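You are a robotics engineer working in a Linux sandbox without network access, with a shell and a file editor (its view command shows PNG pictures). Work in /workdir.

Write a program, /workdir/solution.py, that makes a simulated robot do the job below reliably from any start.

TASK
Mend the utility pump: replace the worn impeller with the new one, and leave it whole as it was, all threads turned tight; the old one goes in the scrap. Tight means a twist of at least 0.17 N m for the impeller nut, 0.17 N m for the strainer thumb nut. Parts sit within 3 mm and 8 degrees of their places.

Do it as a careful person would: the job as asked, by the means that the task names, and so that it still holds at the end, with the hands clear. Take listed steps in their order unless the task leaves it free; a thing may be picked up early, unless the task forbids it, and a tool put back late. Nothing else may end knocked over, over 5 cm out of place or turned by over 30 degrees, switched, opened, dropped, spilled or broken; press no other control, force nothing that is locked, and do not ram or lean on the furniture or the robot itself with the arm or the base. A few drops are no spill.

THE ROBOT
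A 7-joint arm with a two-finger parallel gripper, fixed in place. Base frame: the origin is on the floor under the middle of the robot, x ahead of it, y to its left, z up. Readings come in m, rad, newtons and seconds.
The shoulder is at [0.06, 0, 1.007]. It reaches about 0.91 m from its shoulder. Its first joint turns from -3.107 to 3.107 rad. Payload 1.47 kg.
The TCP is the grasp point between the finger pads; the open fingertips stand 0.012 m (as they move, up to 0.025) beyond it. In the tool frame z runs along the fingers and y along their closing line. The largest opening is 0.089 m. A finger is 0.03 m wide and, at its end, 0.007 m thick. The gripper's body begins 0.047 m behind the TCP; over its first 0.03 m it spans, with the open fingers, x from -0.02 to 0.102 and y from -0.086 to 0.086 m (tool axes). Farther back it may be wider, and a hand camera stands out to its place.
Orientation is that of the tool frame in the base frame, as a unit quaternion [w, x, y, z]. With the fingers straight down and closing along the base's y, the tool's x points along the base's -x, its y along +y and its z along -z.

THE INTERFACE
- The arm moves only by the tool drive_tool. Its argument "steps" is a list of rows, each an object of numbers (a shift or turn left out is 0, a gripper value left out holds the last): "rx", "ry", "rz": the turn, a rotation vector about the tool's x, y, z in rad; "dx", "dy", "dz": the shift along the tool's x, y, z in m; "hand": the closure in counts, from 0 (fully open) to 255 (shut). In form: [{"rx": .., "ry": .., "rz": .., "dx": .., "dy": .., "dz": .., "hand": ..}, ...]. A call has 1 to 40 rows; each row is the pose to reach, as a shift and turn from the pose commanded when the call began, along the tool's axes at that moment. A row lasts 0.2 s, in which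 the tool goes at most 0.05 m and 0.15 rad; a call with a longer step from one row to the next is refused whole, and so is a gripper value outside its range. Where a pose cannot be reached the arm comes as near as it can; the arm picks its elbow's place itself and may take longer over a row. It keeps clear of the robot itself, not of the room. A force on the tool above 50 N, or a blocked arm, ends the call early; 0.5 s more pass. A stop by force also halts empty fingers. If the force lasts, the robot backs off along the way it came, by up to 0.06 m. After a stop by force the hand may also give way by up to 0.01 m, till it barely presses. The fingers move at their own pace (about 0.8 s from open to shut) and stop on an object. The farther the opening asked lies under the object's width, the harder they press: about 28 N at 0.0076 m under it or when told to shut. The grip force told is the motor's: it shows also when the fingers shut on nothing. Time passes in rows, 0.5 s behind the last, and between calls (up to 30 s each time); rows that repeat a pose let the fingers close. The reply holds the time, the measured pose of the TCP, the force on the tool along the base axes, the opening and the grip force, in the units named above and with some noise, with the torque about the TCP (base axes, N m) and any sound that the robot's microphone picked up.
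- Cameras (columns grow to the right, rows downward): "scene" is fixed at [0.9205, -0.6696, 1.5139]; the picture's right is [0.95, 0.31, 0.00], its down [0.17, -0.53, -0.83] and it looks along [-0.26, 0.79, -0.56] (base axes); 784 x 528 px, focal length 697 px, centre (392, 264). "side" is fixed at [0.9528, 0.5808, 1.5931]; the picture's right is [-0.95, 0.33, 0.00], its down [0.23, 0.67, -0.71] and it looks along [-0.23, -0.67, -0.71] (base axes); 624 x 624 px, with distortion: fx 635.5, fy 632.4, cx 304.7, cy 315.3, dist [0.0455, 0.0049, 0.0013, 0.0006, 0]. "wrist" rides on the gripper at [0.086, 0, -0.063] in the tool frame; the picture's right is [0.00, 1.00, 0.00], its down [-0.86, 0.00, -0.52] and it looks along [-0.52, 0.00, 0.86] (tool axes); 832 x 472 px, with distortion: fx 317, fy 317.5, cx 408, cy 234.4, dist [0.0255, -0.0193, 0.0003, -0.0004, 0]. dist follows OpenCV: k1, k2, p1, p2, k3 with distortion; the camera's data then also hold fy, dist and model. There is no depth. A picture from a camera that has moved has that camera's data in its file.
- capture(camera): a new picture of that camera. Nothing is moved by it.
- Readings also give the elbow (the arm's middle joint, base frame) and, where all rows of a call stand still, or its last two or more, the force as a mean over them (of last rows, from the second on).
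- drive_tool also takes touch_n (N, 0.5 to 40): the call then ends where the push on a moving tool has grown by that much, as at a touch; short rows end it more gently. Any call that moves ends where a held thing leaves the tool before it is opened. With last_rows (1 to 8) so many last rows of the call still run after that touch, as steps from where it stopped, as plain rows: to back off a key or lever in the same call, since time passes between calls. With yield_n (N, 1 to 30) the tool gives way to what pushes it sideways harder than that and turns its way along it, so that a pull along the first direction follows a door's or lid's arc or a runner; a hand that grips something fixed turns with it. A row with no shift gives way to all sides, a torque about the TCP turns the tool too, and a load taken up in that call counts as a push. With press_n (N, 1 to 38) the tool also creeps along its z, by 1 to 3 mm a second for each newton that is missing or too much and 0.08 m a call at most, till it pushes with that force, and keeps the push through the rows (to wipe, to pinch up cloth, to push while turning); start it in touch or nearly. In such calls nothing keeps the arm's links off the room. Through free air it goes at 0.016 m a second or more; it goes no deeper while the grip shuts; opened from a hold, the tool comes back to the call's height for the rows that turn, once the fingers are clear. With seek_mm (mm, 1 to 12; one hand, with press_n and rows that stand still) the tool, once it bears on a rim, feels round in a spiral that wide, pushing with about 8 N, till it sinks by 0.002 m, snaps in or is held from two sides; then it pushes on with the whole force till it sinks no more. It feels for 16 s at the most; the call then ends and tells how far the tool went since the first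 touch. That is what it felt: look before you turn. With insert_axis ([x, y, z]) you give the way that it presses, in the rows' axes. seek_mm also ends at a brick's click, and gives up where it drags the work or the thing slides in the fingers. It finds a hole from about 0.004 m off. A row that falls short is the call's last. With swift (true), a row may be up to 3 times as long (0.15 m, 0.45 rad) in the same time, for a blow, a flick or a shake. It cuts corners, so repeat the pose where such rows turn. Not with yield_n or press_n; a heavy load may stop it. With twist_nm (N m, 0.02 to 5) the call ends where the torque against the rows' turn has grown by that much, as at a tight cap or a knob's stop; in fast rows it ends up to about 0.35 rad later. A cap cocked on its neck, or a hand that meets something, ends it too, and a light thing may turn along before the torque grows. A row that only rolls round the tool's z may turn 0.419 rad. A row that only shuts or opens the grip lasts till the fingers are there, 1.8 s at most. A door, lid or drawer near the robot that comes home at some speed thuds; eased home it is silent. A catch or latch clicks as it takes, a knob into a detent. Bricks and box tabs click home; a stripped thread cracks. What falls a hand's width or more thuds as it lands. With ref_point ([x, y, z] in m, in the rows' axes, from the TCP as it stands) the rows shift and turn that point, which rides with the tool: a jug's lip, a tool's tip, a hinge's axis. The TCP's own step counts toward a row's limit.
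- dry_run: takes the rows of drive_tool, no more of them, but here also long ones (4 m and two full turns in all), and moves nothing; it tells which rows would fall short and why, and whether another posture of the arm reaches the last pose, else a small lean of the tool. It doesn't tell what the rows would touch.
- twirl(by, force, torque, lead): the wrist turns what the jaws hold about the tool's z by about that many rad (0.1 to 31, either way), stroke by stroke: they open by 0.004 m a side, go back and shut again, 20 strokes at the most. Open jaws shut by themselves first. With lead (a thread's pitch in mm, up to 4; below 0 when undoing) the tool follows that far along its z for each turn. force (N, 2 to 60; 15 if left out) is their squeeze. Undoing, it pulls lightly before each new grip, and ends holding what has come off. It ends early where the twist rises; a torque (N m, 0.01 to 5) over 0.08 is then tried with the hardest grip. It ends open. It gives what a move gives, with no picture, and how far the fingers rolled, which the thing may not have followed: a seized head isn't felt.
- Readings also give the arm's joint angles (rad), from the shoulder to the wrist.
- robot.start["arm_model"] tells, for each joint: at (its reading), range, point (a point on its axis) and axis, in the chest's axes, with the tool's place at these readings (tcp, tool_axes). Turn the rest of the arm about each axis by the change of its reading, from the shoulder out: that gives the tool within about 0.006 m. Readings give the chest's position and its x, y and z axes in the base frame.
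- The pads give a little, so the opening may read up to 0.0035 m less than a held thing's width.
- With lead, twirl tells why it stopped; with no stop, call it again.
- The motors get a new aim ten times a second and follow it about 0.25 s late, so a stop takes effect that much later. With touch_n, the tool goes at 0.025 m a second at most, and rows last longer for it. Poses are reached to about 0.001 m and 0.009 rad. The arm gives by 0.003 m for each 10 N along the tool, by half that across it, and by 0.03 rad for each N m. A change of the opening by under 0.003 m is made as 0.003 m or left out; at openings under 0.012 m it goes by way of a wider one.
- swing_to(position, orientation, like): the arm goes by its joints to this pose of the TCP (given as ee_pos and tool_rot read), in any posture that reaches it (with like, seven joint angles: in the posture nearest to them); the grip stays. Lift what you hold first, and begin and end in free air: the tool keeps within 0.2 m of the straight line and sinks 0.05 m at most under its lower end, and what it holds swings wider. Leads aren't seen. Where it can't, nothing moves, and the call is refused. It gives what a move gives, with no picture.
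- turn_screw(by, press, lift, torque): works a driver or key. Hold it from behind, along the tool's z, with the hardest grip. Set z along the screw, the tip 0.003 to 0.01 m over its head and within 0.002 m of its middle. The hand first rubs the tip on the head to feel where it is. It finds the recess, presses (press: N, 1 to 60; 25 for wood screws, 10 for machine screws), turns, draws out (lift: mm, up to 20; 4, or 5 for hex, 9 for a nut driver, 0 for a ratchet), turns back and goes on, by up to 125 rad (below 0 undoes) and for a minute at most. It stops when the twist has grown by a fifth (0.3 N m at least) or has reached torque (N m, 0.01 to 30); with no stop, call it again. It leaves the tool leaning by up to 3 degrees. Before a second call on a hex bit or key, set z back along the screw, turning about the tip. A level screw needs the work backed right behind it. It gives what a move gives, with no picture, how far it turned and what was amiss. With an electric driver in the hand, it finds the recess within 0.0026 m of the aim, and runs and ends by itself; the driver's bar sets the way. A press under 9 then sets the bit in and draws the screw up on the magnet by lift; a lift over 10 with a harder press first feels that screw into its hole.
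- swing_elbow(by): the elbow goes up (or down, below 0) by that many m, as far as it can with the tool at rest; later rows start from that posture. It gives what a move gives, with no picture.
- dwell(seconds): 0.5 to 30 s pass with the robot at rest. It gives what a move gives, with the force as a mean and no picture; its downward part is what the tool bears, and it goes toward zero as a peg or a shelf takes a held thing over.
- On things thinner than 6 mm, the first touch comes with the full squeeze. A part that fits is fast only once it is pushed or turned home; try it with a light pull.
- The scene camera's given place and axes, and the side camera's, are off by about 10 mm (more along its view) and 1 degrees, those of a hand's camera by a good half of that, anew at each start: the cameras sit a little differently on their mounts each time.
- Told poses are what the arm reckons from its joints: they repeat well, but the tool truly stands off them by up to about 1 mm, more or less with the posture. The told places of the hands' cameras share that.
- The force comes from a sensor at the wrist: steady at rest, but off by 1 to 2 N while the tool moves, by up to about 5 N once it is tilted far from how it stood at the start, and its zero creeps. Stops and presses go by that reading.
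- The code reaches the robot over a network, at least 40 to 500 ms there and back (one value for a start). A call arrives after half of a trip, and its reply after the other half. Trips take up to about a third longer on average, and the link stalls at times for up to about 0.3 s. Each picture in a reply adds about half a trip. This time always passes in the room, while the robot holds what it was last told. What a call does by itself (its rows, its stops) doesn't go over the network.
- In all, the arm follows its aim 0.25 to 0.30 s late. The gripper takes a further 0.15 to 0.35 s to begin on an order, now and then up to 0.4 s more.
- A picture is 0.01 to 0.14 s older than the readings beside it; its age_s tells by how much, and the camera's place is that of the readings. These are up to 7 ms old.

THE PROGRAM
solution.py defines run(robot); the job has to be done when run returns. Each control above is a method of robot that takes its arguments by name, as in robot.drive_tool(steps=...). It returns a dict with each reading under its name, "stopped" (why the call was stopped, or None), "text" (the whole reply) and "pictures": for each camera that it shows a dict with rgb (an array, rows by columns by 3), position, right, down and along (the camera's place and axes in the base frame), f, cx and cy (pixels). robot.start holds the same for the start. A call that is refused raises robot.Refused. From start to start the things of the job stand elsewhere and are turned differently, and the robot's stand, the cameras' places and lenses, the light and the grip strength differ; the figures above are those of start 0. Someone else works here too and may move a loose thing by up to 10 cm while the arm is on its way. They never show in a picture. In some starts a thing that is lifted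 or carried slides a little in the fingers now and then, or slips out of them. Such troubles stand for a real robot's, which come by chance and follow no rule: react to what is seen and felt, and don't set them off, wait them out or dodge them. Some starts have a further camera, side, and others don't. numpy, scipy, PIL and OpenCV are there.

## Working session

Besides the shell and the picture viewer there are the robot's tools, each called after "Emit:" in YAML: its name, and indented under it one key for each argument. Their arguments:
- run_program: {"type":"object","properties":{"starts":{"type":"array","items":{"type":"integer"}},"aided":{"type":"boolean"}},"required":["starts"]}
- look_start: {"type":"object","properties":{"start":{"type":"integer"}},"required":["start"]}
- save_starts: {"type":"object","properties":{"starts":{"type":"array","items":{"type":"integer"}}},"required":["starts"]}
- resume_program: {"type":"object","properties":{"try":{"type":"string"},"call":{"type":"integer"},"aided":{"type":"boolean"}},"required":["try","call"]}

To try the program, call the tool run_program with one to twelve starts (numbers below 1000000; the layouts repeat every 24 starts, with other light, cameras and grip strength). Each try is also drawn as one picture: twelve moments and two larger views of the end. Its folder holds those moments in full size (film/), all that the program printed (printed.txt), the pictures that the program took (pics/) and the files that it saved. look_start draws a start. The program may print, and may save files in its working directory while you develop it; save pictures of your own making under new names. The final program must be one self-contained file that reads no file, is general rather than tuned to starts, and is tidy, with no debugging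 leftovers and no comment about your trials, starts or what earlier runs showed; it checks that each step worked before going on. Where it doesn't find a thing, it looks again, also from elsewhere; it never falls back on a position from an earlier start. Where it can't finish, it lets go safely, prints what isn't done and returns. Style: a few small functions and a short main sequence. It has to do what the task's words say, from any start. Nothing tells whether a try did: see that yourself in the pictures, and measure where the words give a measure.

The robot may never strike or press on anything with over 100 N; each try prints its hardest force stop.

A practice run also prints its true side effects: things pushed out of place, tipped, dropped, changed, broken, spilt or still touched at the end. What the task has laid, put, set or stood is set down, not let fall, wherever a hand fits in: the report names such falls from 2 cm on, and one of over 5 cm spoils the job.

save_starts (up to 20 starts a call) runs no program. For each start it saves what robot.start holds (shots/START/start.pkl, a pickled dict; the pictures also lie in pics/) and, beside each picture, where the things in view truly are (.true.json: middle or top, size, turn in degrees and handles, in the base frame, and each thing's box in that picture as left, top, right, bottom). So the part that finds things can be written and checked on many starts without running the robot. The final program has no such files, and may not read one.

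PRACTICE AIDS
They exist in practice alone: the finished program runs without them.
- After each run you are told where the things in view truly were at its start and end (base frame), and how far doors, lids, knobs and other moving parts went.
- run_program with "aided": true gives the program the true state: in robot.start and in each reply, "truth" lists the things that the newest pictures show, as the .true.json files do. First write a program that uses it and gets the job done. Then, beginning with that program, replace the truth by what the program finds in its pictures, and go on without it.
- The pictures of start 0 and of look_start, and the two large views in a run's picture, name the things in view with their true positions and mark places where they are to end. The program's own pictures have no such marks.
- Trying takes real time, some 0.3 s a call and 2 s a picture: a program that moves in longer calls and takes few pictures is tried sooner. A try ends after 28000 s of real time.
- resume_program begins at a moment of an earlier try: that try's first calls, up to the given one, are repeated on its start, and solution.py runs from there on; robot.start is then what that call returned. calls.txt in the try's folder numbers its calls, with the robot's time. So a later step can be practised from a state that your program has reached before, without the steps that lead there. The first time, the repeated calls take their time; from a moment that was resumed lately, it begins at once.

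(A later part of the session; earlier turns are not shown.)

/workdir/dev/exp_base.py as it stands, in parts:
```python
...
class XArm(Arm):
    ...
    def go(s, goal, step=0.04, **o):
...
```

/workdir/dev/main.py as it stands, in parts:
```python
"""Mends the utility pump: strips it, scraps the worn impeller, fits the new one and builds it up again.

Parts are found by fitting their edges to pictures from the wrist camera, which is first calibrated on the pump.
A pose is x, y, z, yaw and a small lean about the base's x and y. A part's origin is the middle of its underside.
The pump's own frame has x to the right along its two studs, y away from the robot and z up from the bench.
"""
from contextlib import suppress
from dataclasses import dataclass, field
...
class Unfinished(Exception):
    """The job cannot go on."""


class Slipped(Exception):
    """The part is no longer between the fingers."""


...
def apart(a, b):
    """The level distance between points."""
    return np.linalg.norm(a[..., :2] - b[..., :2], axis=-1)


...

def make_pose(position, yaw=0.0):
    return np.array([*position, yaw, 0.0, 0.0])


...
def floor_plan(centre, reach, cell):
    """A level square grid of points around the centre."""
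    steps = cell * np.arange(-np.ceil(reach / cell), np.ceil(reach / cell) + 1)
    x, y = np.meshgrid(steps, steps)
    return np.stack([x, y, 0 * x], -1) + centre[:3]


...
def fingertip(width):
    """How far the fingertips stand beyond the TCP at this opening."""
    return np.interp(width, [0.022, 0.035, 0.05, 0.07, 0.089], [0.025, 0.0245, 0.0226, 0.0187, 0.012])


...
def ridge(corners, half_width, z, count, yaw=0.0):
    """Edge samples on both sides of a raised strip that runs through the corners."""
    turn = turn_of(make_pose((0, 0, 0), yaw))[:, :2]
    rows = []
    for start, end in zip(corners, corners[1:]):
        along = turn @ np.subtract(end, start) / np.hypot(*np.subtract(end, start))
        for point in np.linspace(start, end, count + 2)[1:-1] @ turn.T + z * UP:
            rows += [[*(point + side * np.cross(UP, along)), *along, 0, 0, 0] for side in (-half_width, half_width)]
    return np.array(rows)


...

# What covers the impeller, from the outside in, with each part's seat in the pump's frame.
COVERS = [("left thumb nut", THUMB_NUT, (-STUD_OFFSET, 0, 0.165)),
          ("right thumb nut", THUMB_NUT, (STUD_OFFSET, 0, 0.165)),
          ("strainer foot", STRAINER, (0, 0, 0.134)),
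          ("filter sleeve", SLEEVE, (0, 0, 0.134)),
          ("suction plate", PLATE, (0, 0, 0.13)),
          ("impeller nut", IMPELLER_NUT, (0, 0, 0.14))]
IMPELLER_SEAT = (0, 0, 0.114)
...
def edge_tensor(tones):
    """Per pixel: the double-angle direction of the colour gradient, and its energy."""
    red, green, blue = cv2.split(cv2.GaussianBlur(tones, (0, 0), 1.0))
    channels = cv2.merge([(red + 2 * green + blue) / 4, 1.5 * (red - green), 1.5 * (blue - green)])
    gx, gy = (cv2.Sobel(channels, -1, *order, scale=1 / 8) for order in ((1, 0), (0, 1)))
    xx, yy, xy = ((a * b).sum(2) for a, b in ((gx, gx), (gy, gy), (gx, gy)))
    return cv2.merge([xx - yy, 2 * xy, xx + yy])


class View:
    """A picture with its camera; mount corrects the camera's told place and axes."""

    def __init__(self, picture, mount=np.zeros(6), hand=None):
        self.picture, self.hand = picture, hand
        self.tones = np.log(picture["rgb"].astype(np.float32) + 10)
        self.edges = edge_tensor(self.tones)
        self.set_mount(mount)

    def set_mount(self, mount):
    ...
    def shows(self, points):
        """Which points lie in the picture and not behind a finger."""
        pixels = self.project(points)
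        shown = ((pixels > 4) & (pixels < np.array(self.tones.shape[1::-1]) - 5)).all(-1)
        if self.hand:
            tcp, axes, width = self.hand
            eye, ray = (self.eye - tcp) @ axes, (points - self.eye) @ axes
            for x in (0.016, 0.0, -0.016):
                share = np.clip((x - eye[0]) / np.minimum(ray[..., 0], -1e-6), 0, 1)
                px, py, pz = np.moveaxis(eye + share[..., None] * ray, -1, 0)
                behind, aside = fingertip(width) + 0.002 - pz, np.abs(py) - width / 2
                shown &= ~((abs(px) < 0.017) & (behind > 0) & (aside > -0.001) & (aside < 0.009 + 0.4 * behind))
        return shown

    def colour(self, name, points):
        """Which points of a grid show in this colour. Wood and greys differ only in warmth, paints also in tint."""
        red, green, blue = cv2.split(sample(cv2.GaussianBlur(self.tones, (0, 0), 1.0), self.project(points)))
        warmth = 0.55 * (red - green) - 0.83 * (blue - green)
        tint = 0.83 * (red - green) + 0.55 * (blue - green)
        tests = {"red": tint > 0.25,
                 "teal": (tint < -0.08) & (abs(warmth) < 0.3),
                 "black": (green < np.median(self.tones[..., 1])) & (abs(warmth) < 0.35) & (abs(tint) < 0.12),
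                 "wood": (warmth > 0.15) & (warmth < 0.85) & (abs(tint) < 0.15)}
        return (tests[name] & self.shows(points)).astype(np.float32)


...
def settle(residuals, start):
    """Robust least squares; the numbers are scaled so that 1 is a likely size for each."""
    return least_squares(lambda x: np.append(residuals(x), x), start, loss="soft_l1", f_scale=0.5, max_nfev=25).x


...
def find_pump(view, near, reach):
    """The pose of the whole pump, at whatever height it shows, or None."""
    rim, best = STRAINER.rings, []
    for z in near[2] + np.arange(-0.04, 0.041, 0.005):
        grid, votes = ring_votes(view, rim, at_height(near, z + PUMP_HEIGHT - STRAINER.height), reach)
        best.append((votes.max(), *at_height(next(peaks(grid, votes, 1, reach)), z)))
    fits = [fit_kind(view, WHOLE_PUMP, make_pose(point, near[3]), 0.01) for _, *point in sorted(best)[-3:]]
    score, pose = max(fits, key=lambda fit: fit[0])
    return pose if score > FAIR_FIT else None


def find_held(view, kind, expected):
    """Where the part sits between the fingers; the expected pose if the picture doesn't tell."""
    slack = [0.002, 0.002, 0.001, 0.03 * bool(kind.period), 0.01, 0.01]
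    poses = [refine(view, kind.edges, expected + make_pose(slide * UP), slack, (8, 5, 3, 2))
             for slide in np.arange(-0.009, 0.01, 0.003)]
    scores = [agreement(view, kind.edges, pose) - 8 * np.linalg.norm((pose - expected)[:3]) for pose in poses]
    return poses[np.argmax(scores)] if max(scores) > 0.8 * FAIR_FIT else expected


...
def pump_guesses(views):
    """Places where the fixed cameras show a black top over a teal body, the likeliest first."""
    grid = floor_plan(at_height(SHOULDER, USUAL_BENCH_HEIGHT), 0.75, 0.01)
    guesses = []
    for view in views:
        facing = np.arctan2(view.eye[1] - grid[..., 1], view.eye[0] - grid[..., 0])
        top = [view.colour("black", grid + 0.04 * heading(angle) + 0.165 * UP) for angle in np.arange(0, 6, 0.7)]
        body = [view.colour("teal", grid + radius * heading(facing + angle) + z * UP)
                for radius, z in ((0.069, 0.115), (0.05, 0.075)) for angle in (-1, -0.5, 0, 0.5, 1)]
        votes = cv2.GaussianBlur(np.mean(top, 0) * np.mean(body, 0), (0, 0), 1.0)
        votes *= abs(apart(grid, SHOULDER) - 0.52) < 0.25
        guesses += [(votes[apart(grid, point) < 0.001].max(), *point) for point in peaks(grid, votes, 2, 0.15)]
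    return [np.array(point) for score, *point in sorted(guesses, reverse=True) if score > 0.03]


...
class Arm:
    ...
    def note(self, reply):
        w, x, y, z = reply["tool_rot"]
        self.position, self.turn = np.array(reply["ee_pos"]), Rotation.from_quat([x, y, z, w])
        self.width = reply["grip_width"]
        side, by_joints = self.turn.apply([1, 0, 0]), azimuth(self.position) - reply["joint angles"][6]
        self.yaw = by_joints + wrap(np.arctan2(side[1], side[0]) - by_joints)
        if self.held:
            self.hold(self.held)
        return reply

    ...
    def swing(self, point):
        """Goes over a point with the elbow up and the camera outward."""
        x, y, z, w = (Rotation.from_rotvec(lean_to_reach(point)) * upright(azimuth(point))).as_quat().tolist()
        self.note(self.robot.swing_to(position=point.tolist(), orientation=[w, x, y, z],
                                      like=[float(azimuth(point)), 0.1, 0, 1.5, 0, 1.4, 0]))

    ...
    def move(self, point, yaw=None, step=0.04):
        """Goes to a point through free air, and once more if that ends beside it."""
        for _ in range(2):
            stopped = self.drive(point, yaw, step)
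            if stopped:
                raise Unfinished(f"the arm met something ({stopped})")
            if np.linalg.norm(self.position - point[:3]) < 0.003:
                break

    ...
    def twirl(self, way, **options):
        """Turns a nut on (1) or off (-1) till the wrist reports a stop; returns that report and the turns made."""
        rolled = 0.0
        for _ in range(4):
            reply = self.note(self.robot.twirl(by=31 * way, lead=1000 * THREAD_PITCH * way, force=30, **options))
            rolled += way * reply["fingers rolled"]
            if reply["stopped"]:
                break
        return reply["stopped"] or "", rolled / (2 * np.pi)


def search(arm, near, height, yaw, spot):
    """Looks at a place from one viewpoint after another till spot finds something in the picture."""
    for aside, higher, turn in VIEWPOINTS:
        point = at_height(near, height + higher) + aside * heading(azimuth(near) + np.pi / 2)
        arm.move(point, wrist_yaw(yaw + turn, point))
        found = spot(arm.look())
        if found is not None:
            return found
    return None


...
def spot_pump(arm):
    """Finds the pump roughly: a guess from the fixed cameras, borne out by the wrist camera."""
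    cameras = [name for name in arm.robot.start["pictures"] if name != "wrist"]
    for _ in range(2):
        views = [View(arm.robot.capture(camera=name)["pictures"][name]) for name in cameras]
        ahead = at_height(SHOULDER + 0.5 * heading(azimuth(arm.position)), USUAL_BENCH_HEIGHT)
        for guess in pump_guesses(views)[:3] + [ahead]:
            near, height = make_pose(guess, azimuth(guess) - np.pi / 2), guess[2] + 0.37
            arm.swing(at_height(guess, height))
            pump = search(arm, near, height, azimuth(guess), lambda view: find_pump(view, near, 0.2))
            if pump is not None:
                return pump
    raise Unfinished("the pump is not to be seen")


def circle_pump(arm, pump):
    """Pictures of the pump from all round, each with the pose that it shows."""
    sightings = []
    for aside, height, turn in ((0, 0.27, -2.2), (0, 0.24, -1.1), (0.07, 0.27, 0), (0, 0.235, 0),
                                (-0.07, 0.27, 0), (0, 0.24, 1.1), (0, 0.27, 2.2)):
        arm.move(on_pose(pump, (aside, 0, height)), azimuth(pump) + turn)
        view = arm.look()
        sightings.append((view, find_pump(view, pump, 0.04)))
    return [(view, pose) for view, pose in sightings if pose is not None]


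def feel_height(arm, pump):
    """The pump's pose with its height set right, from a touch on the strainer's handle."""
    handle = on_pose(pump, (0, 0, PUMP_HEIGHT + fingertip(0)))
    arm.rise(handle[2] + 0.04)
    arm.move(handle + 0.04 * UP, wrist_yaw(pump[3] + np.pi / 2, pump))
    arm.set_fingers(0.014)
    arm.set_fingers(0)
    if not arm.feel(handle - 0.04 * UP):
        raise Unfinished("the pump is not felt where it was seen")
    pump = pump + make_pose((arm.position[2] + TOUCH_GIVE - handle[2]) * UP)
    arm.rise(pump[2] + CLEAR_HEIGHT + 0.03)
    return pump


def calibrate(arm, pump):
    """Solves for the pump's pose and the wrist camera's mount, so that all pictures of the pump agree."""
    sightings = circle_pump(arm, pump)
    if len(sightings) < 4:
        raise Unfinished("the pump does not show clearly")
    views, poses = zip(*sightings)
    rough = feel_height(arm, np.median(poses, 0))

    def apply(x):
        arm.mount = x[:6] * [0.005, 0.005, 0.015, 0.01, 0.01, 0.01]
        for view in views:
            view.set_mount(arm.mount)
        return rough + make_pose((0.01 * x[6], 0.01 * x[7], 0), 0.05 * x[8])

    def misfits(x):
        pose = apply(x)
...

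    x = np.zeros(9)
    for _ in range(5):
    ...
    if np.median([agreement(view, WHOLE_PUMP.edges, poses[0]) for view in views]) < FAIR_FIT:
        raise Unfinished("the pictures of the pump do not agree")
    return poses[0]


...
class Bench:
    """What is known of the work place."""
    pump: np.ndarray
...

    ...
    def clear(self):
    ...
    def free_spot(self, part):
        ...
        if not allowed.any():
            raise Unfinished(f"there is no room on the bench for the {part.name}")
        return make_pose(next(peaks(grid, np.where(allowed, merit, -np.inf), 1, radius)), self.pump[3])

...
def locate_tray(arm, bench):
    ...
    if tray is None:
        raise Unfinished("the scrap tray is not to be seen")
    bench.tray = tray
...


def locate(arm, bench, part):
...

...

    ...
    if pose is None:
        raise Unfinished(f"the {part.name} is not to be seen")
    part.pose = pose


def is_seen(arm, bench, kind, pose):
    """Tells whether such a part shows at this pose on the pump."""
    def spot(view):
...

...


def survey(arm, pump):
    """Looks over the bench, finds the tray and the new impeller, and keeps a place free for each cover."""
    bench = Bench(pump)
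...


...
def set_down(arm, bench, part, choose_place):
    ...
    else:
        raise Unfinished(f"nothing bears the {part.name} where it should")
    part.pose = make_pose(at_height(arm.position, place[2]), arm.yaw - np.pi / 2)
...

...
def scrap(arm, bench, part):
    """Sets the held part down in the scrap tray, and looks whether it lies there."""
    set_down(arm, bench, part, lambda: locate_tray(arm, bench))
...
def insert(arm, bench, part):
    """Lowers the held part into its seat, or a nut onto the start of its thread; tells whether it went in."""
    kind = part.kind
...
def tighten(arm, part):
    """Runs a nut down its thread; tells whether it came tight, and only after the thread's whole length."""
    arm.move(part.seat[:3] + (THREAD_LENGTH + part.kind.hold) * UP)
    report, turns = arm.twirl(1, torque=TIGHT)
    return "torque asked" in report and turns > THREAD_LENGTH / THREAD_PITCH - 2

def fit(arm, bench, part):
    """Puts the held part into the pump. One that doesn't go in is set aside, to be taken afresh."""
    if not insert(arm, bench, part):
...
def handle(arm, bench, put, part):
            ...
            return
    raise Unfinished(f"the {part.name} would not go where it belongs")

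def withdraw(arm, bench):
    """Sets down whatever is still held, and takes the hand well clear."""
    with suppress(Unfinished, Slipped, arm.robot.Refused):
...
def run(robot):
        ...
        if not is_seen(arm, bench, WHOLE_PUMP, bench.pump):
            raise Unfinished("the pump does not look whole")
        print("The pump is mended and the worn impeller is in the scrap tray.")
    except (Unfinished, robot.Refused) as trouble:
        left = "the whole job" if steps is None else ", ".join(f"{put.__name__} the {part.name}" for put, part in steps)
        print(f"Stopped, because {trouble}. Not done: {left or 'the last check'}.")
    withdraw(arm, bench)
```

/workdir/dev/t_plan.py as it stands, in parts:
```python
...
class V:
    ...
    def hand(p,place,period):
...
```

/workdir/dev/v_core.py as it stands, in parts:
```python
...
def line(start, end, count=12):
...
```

View /tmp/a.png

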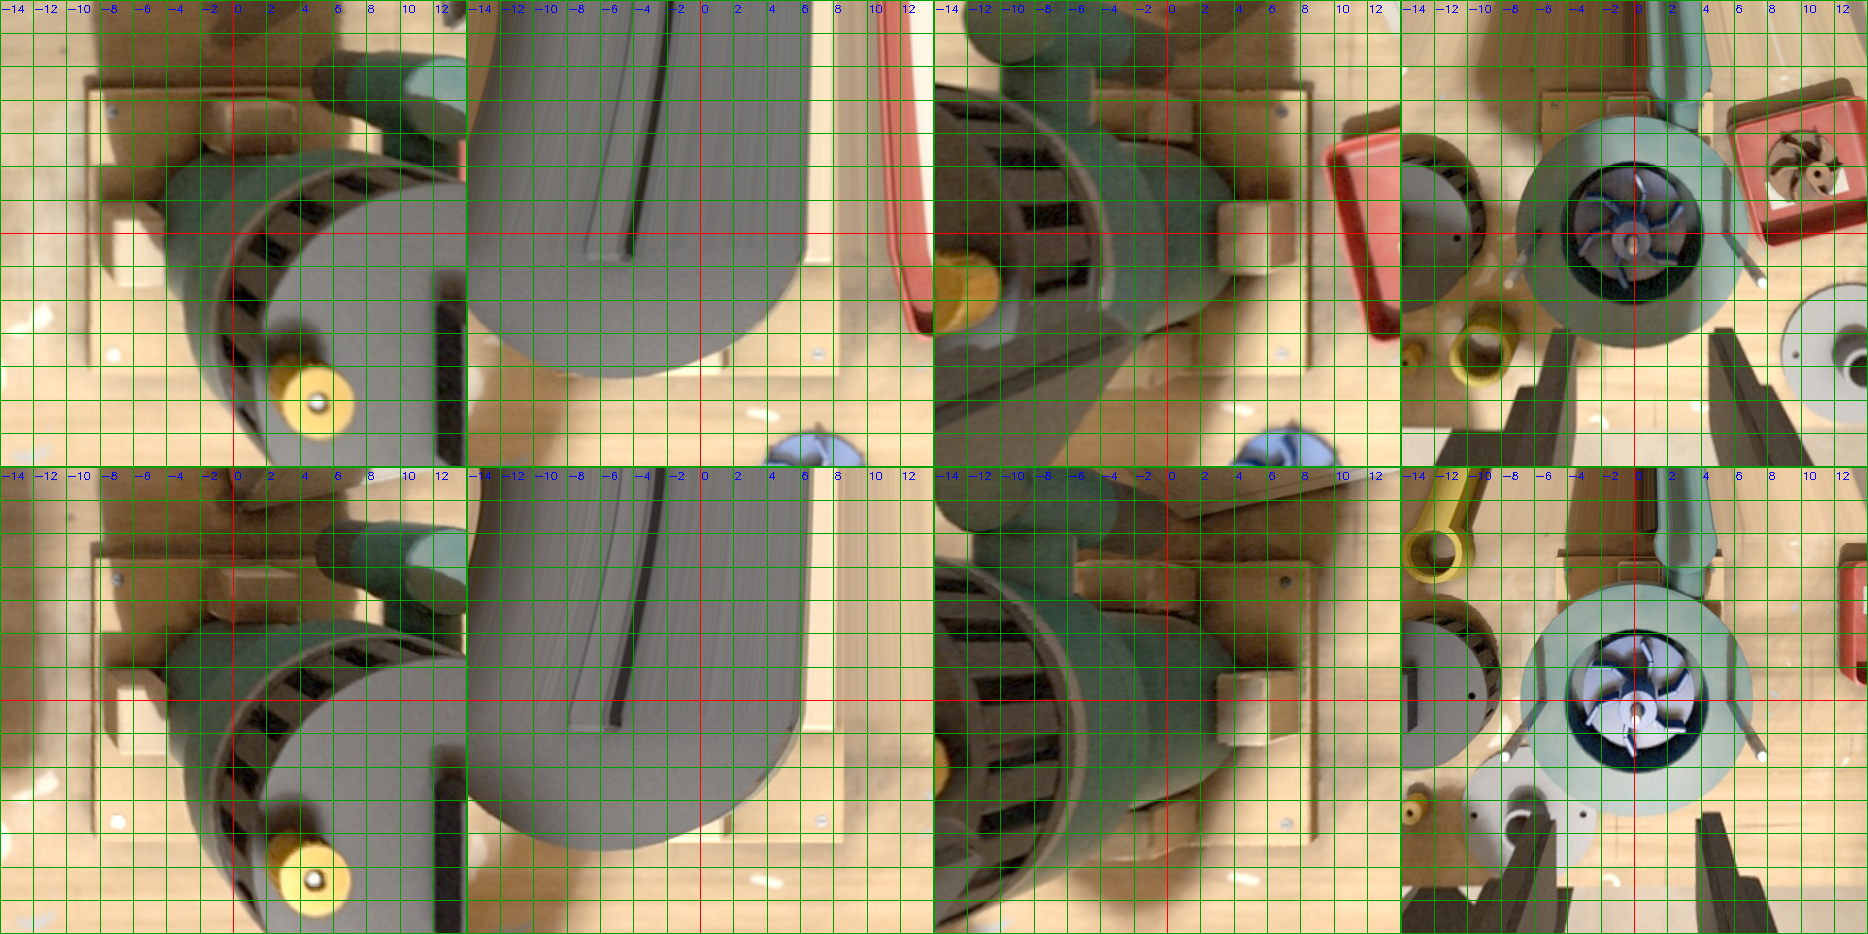

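```bash
cd /workdir; cat > dev/p1.py <<'E'
"""Mends the utility pump: strips it, scraps the worn impeller, fits the new one and builds it up again.

Parts are found by fitting their edges to pictures from the wrist camera, which is first calibrated on the pump.
A pose is x, y, z, yaw and a lean about the base's x and y. A part's origin is the middle of its underside.
The hand's pose has its origin at the TCP, its x toward the camera and its z back along the fingers.
The pump's own frame has x to the right along its two studs, y away from the robot and z up from the bench.
"""
from collections import namedtuple
from contextlib import suppress
from dataclasses import dataclass, field
from itertools import product

import cv2
import numpy as np
from scipy.optimize import least_squares
from scipy.spatial.transform import Rotation

UP = np.array([0.0, 0.0, 1.0])
QUARTER = np.pi / 2
SHOULDER = np.array([0.06, 0.0, 1.007])
WIDE_OPEN = 0.089
FINGER_HALF_WIDTH, FINGER_LENGTH = 0.015, 0.025
WRIST_RANGE = 2.9
HAND_TILTS = np.radians(np.linspace(-35, 60, 11))   # about the closing line, camera upward; more meets the bench
TOUCH_GIVE = 0.0005         # how far a touch presses on before it stops
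USUAL_BENCH_HEIGHT = 0.74   # only aims the first looks; the true height is felt
BENCH_CORNER = np.array([-0.31, -0.27])     # its front left corner in the pump's frame
PUMP_HEIGHT = 0.181
LOOK_HEIGHT = 0.23
STUD_OFFSET = 0.056
THREAD_LENGTH, THREAD_PITCH = 0.006, 0.001
TIGHT = 0.25                # N m, with a margin over the 0.17 asked for
TRAY_SIZE = np.array([0.122, 0.132])
TRAY_HEIGHT, TRAY_FLOOR = 0.022, 0.004
MAP_REACH, MAP_CELL = 0.5, 0.0025
EDGE_FLOOR = 0.015          # colour gradients weaker than this are grain
FAIR_FIT, GOOD_FIT = 0.4, 0.5   # agreement needed where a part is expected, and elsewhere
ATTEMPTS = 16
VIEWPOINTS = ((0, 0, 0), (0, 0.08, 1.3), (0, 0.08, -1.3), (-0.13, 0.08, 0), (0.13, 0.08, 0), (0, 0.04, 2.6))


class Unfinished(Exception):
    """The job cannot go on."""


class Slipped(Exception):
    """The part is no longer between the fingers."""


# ---------------------------------------------------------------- geometry

def wrap(angle, period=2 * np.pi):
    return (angle + period / 2) % period - period / 2


def heading(angle):
    return np.stack([np.cos(angle), np.sin(angle), 0 * angle], -1)


def around(count):
    return np.linspace(0, 2 * np.pi, count, endpoint=False)


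def at_height(point, z):
    return np.array([point[0], point[1], z])


def apart(a, b):
    """The level distance between points."""
    return np.linalg.norm(a[..., :2] - b[..., :2], axis=-1)


def azimuth(point, centre=SHOULDER):
    return np.arctan2(point[1] - centre[1], point[0] - centre[0])


def make_pose(position, yaw=0.0, lean=(0, 0)):
    return np.array([*position[:3], yaw, *lean[:2]], float)


def turn_of(pose):
    return cv2.Rodrigues(np.array([pose[4], pose[5], 0.0]))[0] @ cv2.Rodrigues(pose[3] * UP)[0]


def tilt_of(pose):
    return np.hypot(pose[4], pose[5])


def on_pose(pose, points):
    return np.asarray(points) @ turn_of(pose).T + pose[:3]


def in_pose(pose, points):
    return (points - pose[:3]) @ turn_of(pose)


def floor_plan(centre, reach, cell):
    """A level square grid of points around the centre."""
    steps = cell * np.arange(-round(reach / cell), round(reach / cell) + 1)
    x, y = np.meshgrid(steps, steps)
    return np.stack([x, y, 0 * x], -1) + centre[:3]


def peaks(grid, votes, count, spacing):
    votes = votes.copy()
    for _ in range(count):
        if np.isfinite(votes.max()):
            best = grid[np.unravel_index(votes.argmax(), votes.shape)]
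            yield best
            votes[apart(grid, best) < spacing] = -np.inf


def fingertip(width):
    """How far the fingertips stand beyond the TCP at this opening."""
    return np.interp(width, [0.022, 0.035, 0.05, 0.07, 0.089], [FINGER_LENGTH, 0.0245, 0.0226, 0.0187, 0.012])


def hand_points(width):
    """Points all over the hand at this opening, from boxes that are mirrored across its middle."""
    pad = width / 2
    boxes = [((-0.015, pad, -0.024), (0.015, pad + 0.007, 0.005)),              # fingertip
             ((-0.015, pad, 0.005), (0.015, pad + 0.018, 0.03)),                # knuckle
             ((-0.008, pad, 0.03), (0.008, 0.056 + 0.35 * width, 0.06)),        # link
             ((-0.026, 0, 0.047), (0.026, 0.052, 0.12)),                        # body
             ((-0.04, 0, 0.12), (0.04, 0.04, 0.26)),                            # wrist
             ((-0.06, 0, 0.075), (-0.03, 0.018, 0.115)),                        # box on its back
             ((0.075, 0, 0.05), (0.111, 0.016, 0.095))]                         # camera
    half = np.vstack([list(product(*np.linspace(low, high, 3).T)) for low, high in boxes])
    return np.vstack([half, half * [1, -1, 1]])


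# ---------------------------------------------------------------- the parts
# An edge sample is a point, a tangent, the normal of the wall that must face the camera (if any), and the range
# of the line of sight's z from which it shows.

FROM_ABOVE, FROM_BELOW = (0, 1), (-1, 0)


def ring(radius, z, x=0.0, wall=0, seen=FROM_ABOVE):
    out = heading(around(int(np.clip(4000 * radius, 24, 90))))
    return np.hstack([radius * out + [x, 0, z], np.cross(UP, out), wall * out, np.tile(seen, (len(out), 1))])


def drum(radius, low, high):
    """The rims of a round body from either end, and the lines along it that make its outline from the side."""
    lines = [[*radius * out + z * UP, *UP, *out, -0.75, 0.75]
             for out in heading(around(36)) for z in np.linspace(low, high, 9)[1:-1]]
    return [ring(radius, high), ring(radius, low, wall=1), np.array(lines),
            ring(radius, low, seen=FROM_BELOW), ring(radius, high, wall=1, seen=FROM_BELOW)]


def nut(radius):
    """A round nut with a hole, that stands on a narrow boss."""
    return [*drum(radius, 0.0036, 0.014), ring(0.0033, 0.014, seen=(0.2, 1)), ring(0.0033, 0, seen=(-1, -0.2)),
            ring(0.007, 0, seen=FROM_BELOW), ring(0.007, 0, wall=1, seen=(0, 0.35))]


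def ridge(corners, half_width, z, count, yaw=0.0):
    """Edge samples on both sides of a raised strip that runs through the corners."""
    turn = turn_of(make_pose(UP, yaw))[:, :2]
    rows = []
    for start, end in zip(corners, corners[1:]):
        along = turn @ np.subtract(end, start) / np.hypot(*np.subtract(end, start))
        for point, side in product(np.linspace(start, end, count + 2)[1:-1] @ turn.T, (-half_width, half_width)):
            rows.append([*point + z * UP + side * np.cross(UP, along), *along, 0, 0, 0, *FROM_ABOVE])
    return np.array(rows)


def at_studs(radius, z):
    return np.vstack([ring(radius, z, x) for x in (-STUD_OFFSET, STUD_OFFSET)])


def leans(tilts):
    """Each of these tilts, toward all sides."""
    return [tilt * side[:2] for tilt in tilts for side in heading(around(1 + round(13 * abs(np.sin(tilt)) ** 0.5)))]


@dataclass(eq=False)
class Kind:
    rings: list             # edges that look the same at every yaw
    marks: list = ()        # edges that tell the yaw
    period: float = 0.0     # the turn after which the marks repeat
    hold: float = 0.0       # the TCP's height over the underside when it is gripped
    width: float = 0.0      # what the opening reads then
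    squeeze: float = 0.02   # how far under that width the fingers are sent
    rests: tuple = (0,)     # the tilts at which it lies on a flat top
    slants: tuple = ()      # and those at which it may lean on something
    threaded: bool = False

    def __post_init__(self):
        self.rings, self.edges = np.vstack(self.rings), np.vstack([*self.rings, *self.marks])
        radii, heights = np.hypot(*self.edges[:, :2].T), self.edges[:, 2]
        self.radius, self.height = radii.max(), heights.max()
        self.solids = [(0, 0, 0, 0, radii[heights >= z].max(), z) for z in np.unique(heights)]
        self.opening, self.shut = self.width + 0.018, max(self.width - self.squeeze, 0)

    def centre(self, pose):
        return on_pose(pose, self.height / 2 * UP)

    def half_height(self, tilt):
        return self.radius * abs(np.sin(tilt)) + self.height / 2 * abs(np.cos(tilt))

    def foot(self, pose):
        """The point under its centre, as low as its lowest edge."""
        return self.centre(pose) - self.half_height(tilt_of(pose)) * UP

    def resting(self, foot, yaw, lean=(0, 0)):
        return make_pose(foot[:3] - self.foot(make_pose(0 * UP, yaw, lean)), yaw, lean)


HANDLE = ridge([(0, -0.026), (0, 0.026)], 0.0069, 0.047, 12)
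VANES = [ridge([(0.0065, 0.013), (0.0087, 0.0225), (0.0029, 0.034)], 0.0016, 0.014, 5, yaw) for yaw in around(6)]
BORE = [ring(0.0218, 0.022), ring(0.0218, 0.002, seen=FROM_BELOW), ring(0.0218, 0.002, wall=-1, seen=(0.5, 1))]
AS_A_NUT = dict(hold=0.026, rests=(0, QUARTER, np.pi), slants=(0.6, 2.5), threaded=True)

THUMB_NUT = Kind(nut(0.0115), width=0.0221, **AS_A_NUT)
IMPELLER_NUT = Kind(nut(0.0107), width=0.0203, **AS_A_NUT)
STRAINER = Kind([ring(0.07, 0.031)], [at_studs(0.0036, 0.031), HANDLE], np.pi,
                hold=0.058, width=0.0141, slants=(0.12, 0.25))
SLEEVE = Kind([*drum(0.0292, 0, 0.024), *BORE],
              hold=0.026, width=0.0568, squeeze=0.005, rests=(0, QUARTER), slants=(0.3, 0.6))
PLATE = Kind([ring(0.07, 0.004), ring(0.0207, 0.022), ring(0.0158, 0.022)], [at_studs(0.0036, 0.004)], np.pi,
             hold=0.03, width=0.0387, slants=(0.12, 0.25))
IMPELLER = Kind([ring(0.036, 0.0037), ring(0.0109, 0.026), ring(0.0034, 0.026)], VANES, np.pi / 3,
                hold=0.0415, width=0.021, slants=(0.25, 0.5, 0.8))
WHOLE_PUMP = Kind([ring(0.07, 0.165)], [at_studs(0.0119, 0.179), at_studs(0.0033, 0.179)], np.pi)

# What covers the impeller, from the outside in, with each part's seat in the pump's frame.
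COVERS = [("left thumb nut", THUMB_NUT, (-STUD_OFFSET, 0, 0.165)),
          ("right thumb nut", THUMB_NUT, (STUD_OFFSET, 0, 0.165)),
          ("strainer foot", STRAINER, (0, 0, 0.134)),
          ("filter sleeve", SLEEVE, (0, 0, 0.134)),
          ("suction plate", PLATE, (0, 0, 0.13)),
          ("impeller nut", IMPELLER_NUT, (0, 0, 0.14))]
IMPELLER_SEAT = (0, 0, 0.114)
FLANGE_SPOT = (0, -0.056, 0.13)

# Solids are rounded boxes (x, y, half length, half width, radius, top); a later one replaces what it covers.
PUMP_SOLIDS = [(0.3, 0.2, 0.33, 0.1, 0, 0.27),                                      # the chart behind it
               (0, 0, 0.085, 0.085, 0, 0.01),                                       # the cradle's board
               (0, 0, 0.078, 0.019, 0, 0.04), (0, 0, 0.019, 0.078, 0, 0.04),        # and its blocks
               (0.03, 0.08, 0, 0.02, 0.019, 0.14),                                  # the outlet
               (0, 0, 0, 0, 0.07, 0.13), (0, 0, 0, 0, 0.042, 0.114),                # the housing and its hollow
               (0, 0, 0, 0, 0.003, 0.148),                                          # the shaft
               (-STUD_OFFSET, 0, 0, 0, 0.003, 0.174), (STUD_OFFSET, 0, 0, 0, 0.003, 0.174)]
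TRAY_SOLIDS = [(0, 0, *TRAY_SIZE / 2, 0, TRAY_HEIGHT), (0, 0, *TRAY_SIZE / 2 - 0.005, 0, TRAY_FLOOR)]


@dataclass(eq=False)
class Part:
    name: str
    kind: Kind
    seat: np.ndarray
    pose: np.ndarray            # where it was last seen, or left
    spot: np.ndarray = None     # the place on the bench that is kept free for it

    @property
    def seated(self):
        return apart(self.pose, self.seat) < 0.003 and abs(self.pose[2] - self.seat[2]) < 0.01 > tilt_of(self.pose) / 10


# ---------------------------------------------------------------- pictures

def camera_axes(picture):
    return np.array([picture[axis] for axis in ("right", "down", "along")], float).T


def sample(image, pixels):
    pixels = np.asarray(pixels, np.float32)
    return cv2.remap(image, pixels[..., 0], pixels[..., 1], cv2.INTER_LINEAR)


def edge_tensor(tones):
    """Per pixel: the double-angle direction of the colour gradient, and its energy."""
    red, green, blue = cv2.split(tones)
    channels = cv2.merge([(red + 2 * green + blue) / 4, 1.5 * (red - green), 1.5 * (blue - green)])
    gx, gy = (cv2.Sobel(channels, -1, *order, scale=1 / 8) for order in ((1, 0), (0, 1)))
    xx, yy, xy = ((a * b).sum(2) for a, b in ((gx, gx), (gy, gy), (gx, gy)))
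    return cv2.merge([xx - yy, 2 * xy, xx + yy])


class View:
    """A picture with its camera; mount corrects the camera's told place and axes."""

    def __init__(self, picture, mount=np.zeros(6), hand=None):
        self.picture, self.hand = picture, hand
        self.tones = cv2.GaussianBlur(np.log(picture["rgb"].astype(np.float32) + 10), (0, 0), 1.0)
        self.edges = edge_tensor(self.tones)
        self.set_mount(mount)

    def set_mount(self, mount):
        told = camera_axes(self.picture)
        self.eye = self.picture["position"] + told @ mount[:3]
        self.axes = told @ Rotation.from_rotvec(mount[3:]).as_matrix()

    def project(self, points):
        x, y, depth = np.moveaxis((points - self.eye) @ self.axes, -1, 0)
        x, y = (np.clip(value / np.maximum(depth, 1e-3), -1.6, 1.6) for value in (x, y))
        k1, k2, p1, p2, k3 = self.picture.get("dist", np.zeros(5))
        r2 = x * x + y * y
        gain = 1 + r2 * (k1 + r2 * (k2 + r2 * k3))
        x, y = x * gain + 2 * p1 * x * y + p2 * (r2 + 2 * x * x), y * gain + 2 * p2 * x * y + p1 * (r2 + 2 * y * y)
        f = self.picture["f"]
        return np.stack([f * x + self.picture["cx"], self.picture.get("fy", f) * y + self.picture["cy"]], -1)

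    def shows(self, points):
        """Which points lie in the picture and not behind a finger."""
        pixels = self.project(points)
        shown = ((pixels > 4) & (pixels < np.array(self.tones.shape[1::-1]) - 5)).all(-1)
        if self.hand:
            pose, width = self.hand
            eye, ray = in_pose(pose, self.eye), (points - self.eye) @ turn_of(pose)
            for x in (0.016, 0.0, -0.016):
                share = np.clip((x - eye[0]) / np.minimum(ray[..., 0], -1e-6), 0, 1)
                px, py, pz = np.moveaxis(eye + share[..., None] * ray, -1, 0)
                behind, aside = fingertip(width) + 0.002 + pz, np.abs(py) - width / 2
                shown &= ~((abs(px) < 0.017) & (behind > 0) & (aside > -0.001) & (aside < 0.009 + 0.4 * behind))
        return shown

    def colour(self, name, points):
        """Which points of a grid show in this colour. Wood and greys differ only in warmth, paints also in tint."""
        red, green, blue = cv2.split(sample(self.tones, self.project(points)))
        warmth = 0.55 * (red - green) - 0.83 * (blue - green)
        tint = 0.83 * (red - green) + 0.55 * (blue - green)
        tests = {"red": tint > 0.25,
                 "teal": (tint < -0.08) & (abs(warmth) < 0.3),
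                 "black": (green < np.median(self.tones[..., 1])) & (abs(warmth) < 0.35) & (abs(tint) < 0.12),
                 "wood": (warmth > 0.15) & (warmth < 0.85) & (abs(tint) < 0.15)}
        return (tests[name] & self.shows(points)).astype(np.float32)


# ---------------------------------------------------------------- fitting edges

def facing(view, edges, pose):
    """The edge samples that are turned to the camera at this pose: their points, pixels and normals in the picture."""
    sight = in_pose(pose, view.eye) - edges[:, :3]
    sight /= np.linalg.norm(sight, axis=1, keepdims=True)
    walls = (edges[:, 6:9] * sight).sum(1)
    keep = np.where(edges[:, 5] == 1, abs(walls) < 0.085, walls >= 0.15 * edges[:, 6:9].any(1))
    edges = edges[keep & (edges[:, 9] < sight[:, 2]) & (sight[:, 2] <= edges[:, 10])]
    pixels = view.project(on_pose(pose, edges[:, :3]))
    tangents = view.project(on_pose(pose, edges[:, :3] + 1e-4 * edges[:, 3:6])) - pixels
    return edges[:, :3], pixels, tangents[:, ::-1] * [1, -1] / (np.linalg.norm(tangents, axis=1, keepdims=True) + 1e-9)


def alignment(view, pixels, normals):
    """The edge energy at these pixels, and how much of it lies along the normals (below 0: across them)."""
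    cos2, sin2, energy = cv2.split(sample(view.edges, pixels))
    nx, ny = normals[..., 0], normals[..., 1]
    return energy, cos2 * (nx * nx - ny * ny) + sin2 * 2 * nx * ny


def match(view, edges, pose, span):
    """For each sample that shows, the nearest clear edge within span pixels: points, pixels, normals and weights."""
    points, pixels, normals = facing(view, edges, pose)
    if not len(points):
        return points, pixels, normals, np.zeros(0)
    offsets = np.arange(-span - 0.5, span + 0.6, 0.5)
    energy, aligned = alignment(view, pixels[:, None] + offsets[:, None] * normals[:, None], normals[:, None])
    clarity = np.maximum(aligned / (energy + EDGE_FLOOR ** 2), 0)[:, 1:-1]
    size = np.sqrt(np.maximum(energy + aligned, 0))
    before, here, after = size[:, :-2], size[:, 1:-1], size[:, 2:]
    merit = ((here > before) & (here >= after)) * np.sqrt(here) * clarity * np.exp(-(offsets[1:-1] / span) ** 2)
    best = np.arange(len(points)), merit.argmax(1)
    shift = offsets[1:-1][best[1]] + 0.25 * (after - before)[best] / np.maximum((2 * here - before - after)[best], 1e-9)
    found = points, pixels + np.clip(shift, -span, span)[:, None] * normals, normals, (merit[best] > 0) * clarity[best]
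    shown = view.shows(on_pose(pose, points))
    return [values[shown] for values in found]


def misfit(view, pose, matches):
    points, pixels, normals, weights = matches
    return weights * ((view.project(on_pose(pose, points)) - pixels) * normals).sum(1)


def misfits(views, pose, matches):
    return np.concatenate([misfit(view, pose, found) for view, found in zip(views, matches)])


def agreement(views, edges, pose):
    """The share of the visible edges that the pictures bear out."""
    matches = [match(view, edges, pose, 2) for view in views]
    weights = np.concatenate([found[3] for found in matches])
    off = misfits(views, pose, matches) / np.maximum(weights, 1e-6)
    turned = sum(len(facing(view, edges, pose)[0]) for view in views)
    return (weights * np.exp(-(off / 1.5) ** 2)).sum() / max(len(weights), 0.45 * turned, 1)


def settle(residuals, start):
    """Robust least squares; the numbers are scaled so that 1 is a likely size for each."""
    return least_squares(lambda x: np.append(residuals(x), x), start, loss="soft_l1", f_scale=0.5, max_nfev=25).x


def refine(views, edges, pose, slack, spans=(4, 3, 2)):
    """Moves the pose onto the pictures' edges; slack is how far each of its numbers may be off."""
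    ways = np.diag(slack)[np.flatnonzero(slack)]
    step = np.zeros(len(ways))
    for span in spans:
        matches = [match(view, edges, pose + step @ ways, span) for view in views]
        step = settle(lambda x: misfits(views, pose + x @ ways, matches), step)
    return pose + step @ ways


def votes(view, edges, pose, shifts):
    """How well the picture's edges run along the given ones, with the pose moved by each of the shifts."""
    points, _, normals = facing(view, edges, pose)
    if not len(points):
        return np.zeros(len(shifts))
    few = slice(None, None, 1 + len(points) // 45)
    energy, aligned = alignment(view, view.project(on_pose(pose, points[few]) + shifts[:, None]), normals[few])
    return (aligned / (energy + (1.5 * EDGE_FLOOR) ** 2)).mean(1)


def fit_kind(views, kind, pose, rise):
    """Centres a part's model on the pictures and turns it to match: the agreement and the pose."""
    slant = 0.1 * (np.sin(tilt_of(pose)) > 0.01)
    pose = refine(views, kind.rings, pose, [0.003, 0.003, rise, 0, slant, slant])
    if kind.period:
        turned = [pose + make_pose(0 * UP, turn) for turn in np.arange(-kind.period / 2, kind.period / 2, 0.025)]
        pose = max(turned, key=lambda pose: agreement(views, kind.edges[len(kind.rings):], pose))
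        pose = refine(views, kind.edges, pose, [0.003, 0.003, rise, 0.03, slant, slant])
    return agreement(views, kind.edges, pose), pose


def find(views, kind, feet, yaw, lies=((0, 0),), rise=0.0, count=4):
    """The likeliest (agreement, pose) pairs, best first, for such a part with one of these feet and one of these
    leans. Its height may be off by rise."""
    feet, guesses = feet.reshape(-1, 3), []
    tiles = np.rint((feet - feet.mean(0)) / 0.1) @ [1, 100, 0] if len(feet) else []
    for tile, lean in product(np.unique(tiles), lies):
        points = feet[tiles == tile]
        middle = points.mean(0)
        score = sum(votes(view, kind.rings, kind.resting(middle, yaw, lean), points - middle) for view in views)
        guesses.append((score.max(), kind.resting(points[score.argmax()], yaw, lean)))
    fits = [fit_kind(views, kind, pose, rise) for _, pose in sorted(guesses, key=lambda guess: -guess[0])[:count]]
    return sorted(fits, key=lambda fit: -fit[0]) or [(0.0, None)]


def confirm(view, kind, pose):
    """The part's exact pose if it shows about so, and no other way up fits better; else None."""
    feet = floor_plan(kind.foot(pose), 0.008, 0.0008)
    score, seen = find([view], kind, feet, pose[3], [pose[4:]])[0]
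    others = [lean for lean in leans(kind.rests) if abs(np.hypot(*lean) - tilt_of(pose)) > 1]
    rival = find([view], kind, feet, pose[3], others)[0][0]
    return seen if score > max(FAIR_FIT, rival - 0.05) and apart(seen, pose) < 0.005 else None


def find_pump(view, near, reach):
    """The pose of the whole pump, at whatever height it shows, or None."""
    grid = floor_plan(near, reach, 0.0015 + reach / 200)
    feet = np.array([grid + z * UP for z in np.arange(-0.04, 0.041, 0.008)])
    score, pose = find([view], WHOLE_PUMP, feet, near[3], rise=0.01)[0]
    return pose if score > FAIR_FIT else None


def find_held(view, kind, expected):
    """Where the part sits between the fingers; the expected pose if the picture doesn't tell."""
    slack = [0.002, 0.002, 0.001, 0.03 * bool(kind.period), 0.01, 0.01]
    poses = [refine([view], kind.edges, expected + make_pose(slide * UP), slack, (8, 5, 3, 2))
             for slide in np.arange(-0.009, 0.01, 0.003)]
    scores = [agreement([view], kind.edges, pose) - 8 * np.linalg.norm((pose - expected)[:3]) for pose in poses]
    return poses[np.argmax(scores)] if max(scores) > 0.8 * FAIR_FIT else expected


def find_tray(view, near, reach):
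    """The pose of the scrap tray, a rectangle that is red just inside its outline and not outside, or None."""
    grid = floor_plan(near[:3] + TRAY_HEIGHT * UP, reach, 0.002)
    red = (2 * view.colour("red", grid) - view.shows(grid)).astype(np.float32)
    patch, fits = floor_plan(0 * UP, 0.11, 0.002), []
    for yaw in np.arange(0, np.pi, 0.1):
        outside = (abs(in_pose(make_pose(UP, yaw), patch))[..., :2] - TRAY_SIZE / 2).max(-1)
        inner, outer = abs(outside + 0.01) < 0.01, abs(outside - 0.01) < 0.01
        score = cv2.filter2D(red, -1, (inner / inner.sum() - outer / outer.sum()) / 2, borderType=cv2.BORDER_CONSTANT)
        fits.append((score.max(), make_pose(at_height(next(peaks(grid, score, 1, reach)), near[2]), yaw)))
    score, pose = max(fits, key=lambda fit: fit[0])
    return pose if score > 0.6 else None


def pump_guesses(views):
    """Places where the fixed cameras show a black top over a teal body, the likeliest first."""
    grid = floor_plan(at_height(SHOULDER, USUAL_BENCH_HEIGHT), 0.75, 0.01)
    guesses = []
    for view in views:
        front = np.arctan2(view.eye[1] - grid[..., 1], view.eye[0] - grid[..., 0])
        top = [view.colour("black", grid + 0.04 * heading(angle) + 0.165 * UP) for angle in around(9)]
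        body = [view.colour("teal", grid + radius * heading(front + angle) + z * UP)
                for radius, z in ((0.069, 0.115), (0.05, 0.075)) for angle in (-1, -0.5, 0, 0.5, 1)]
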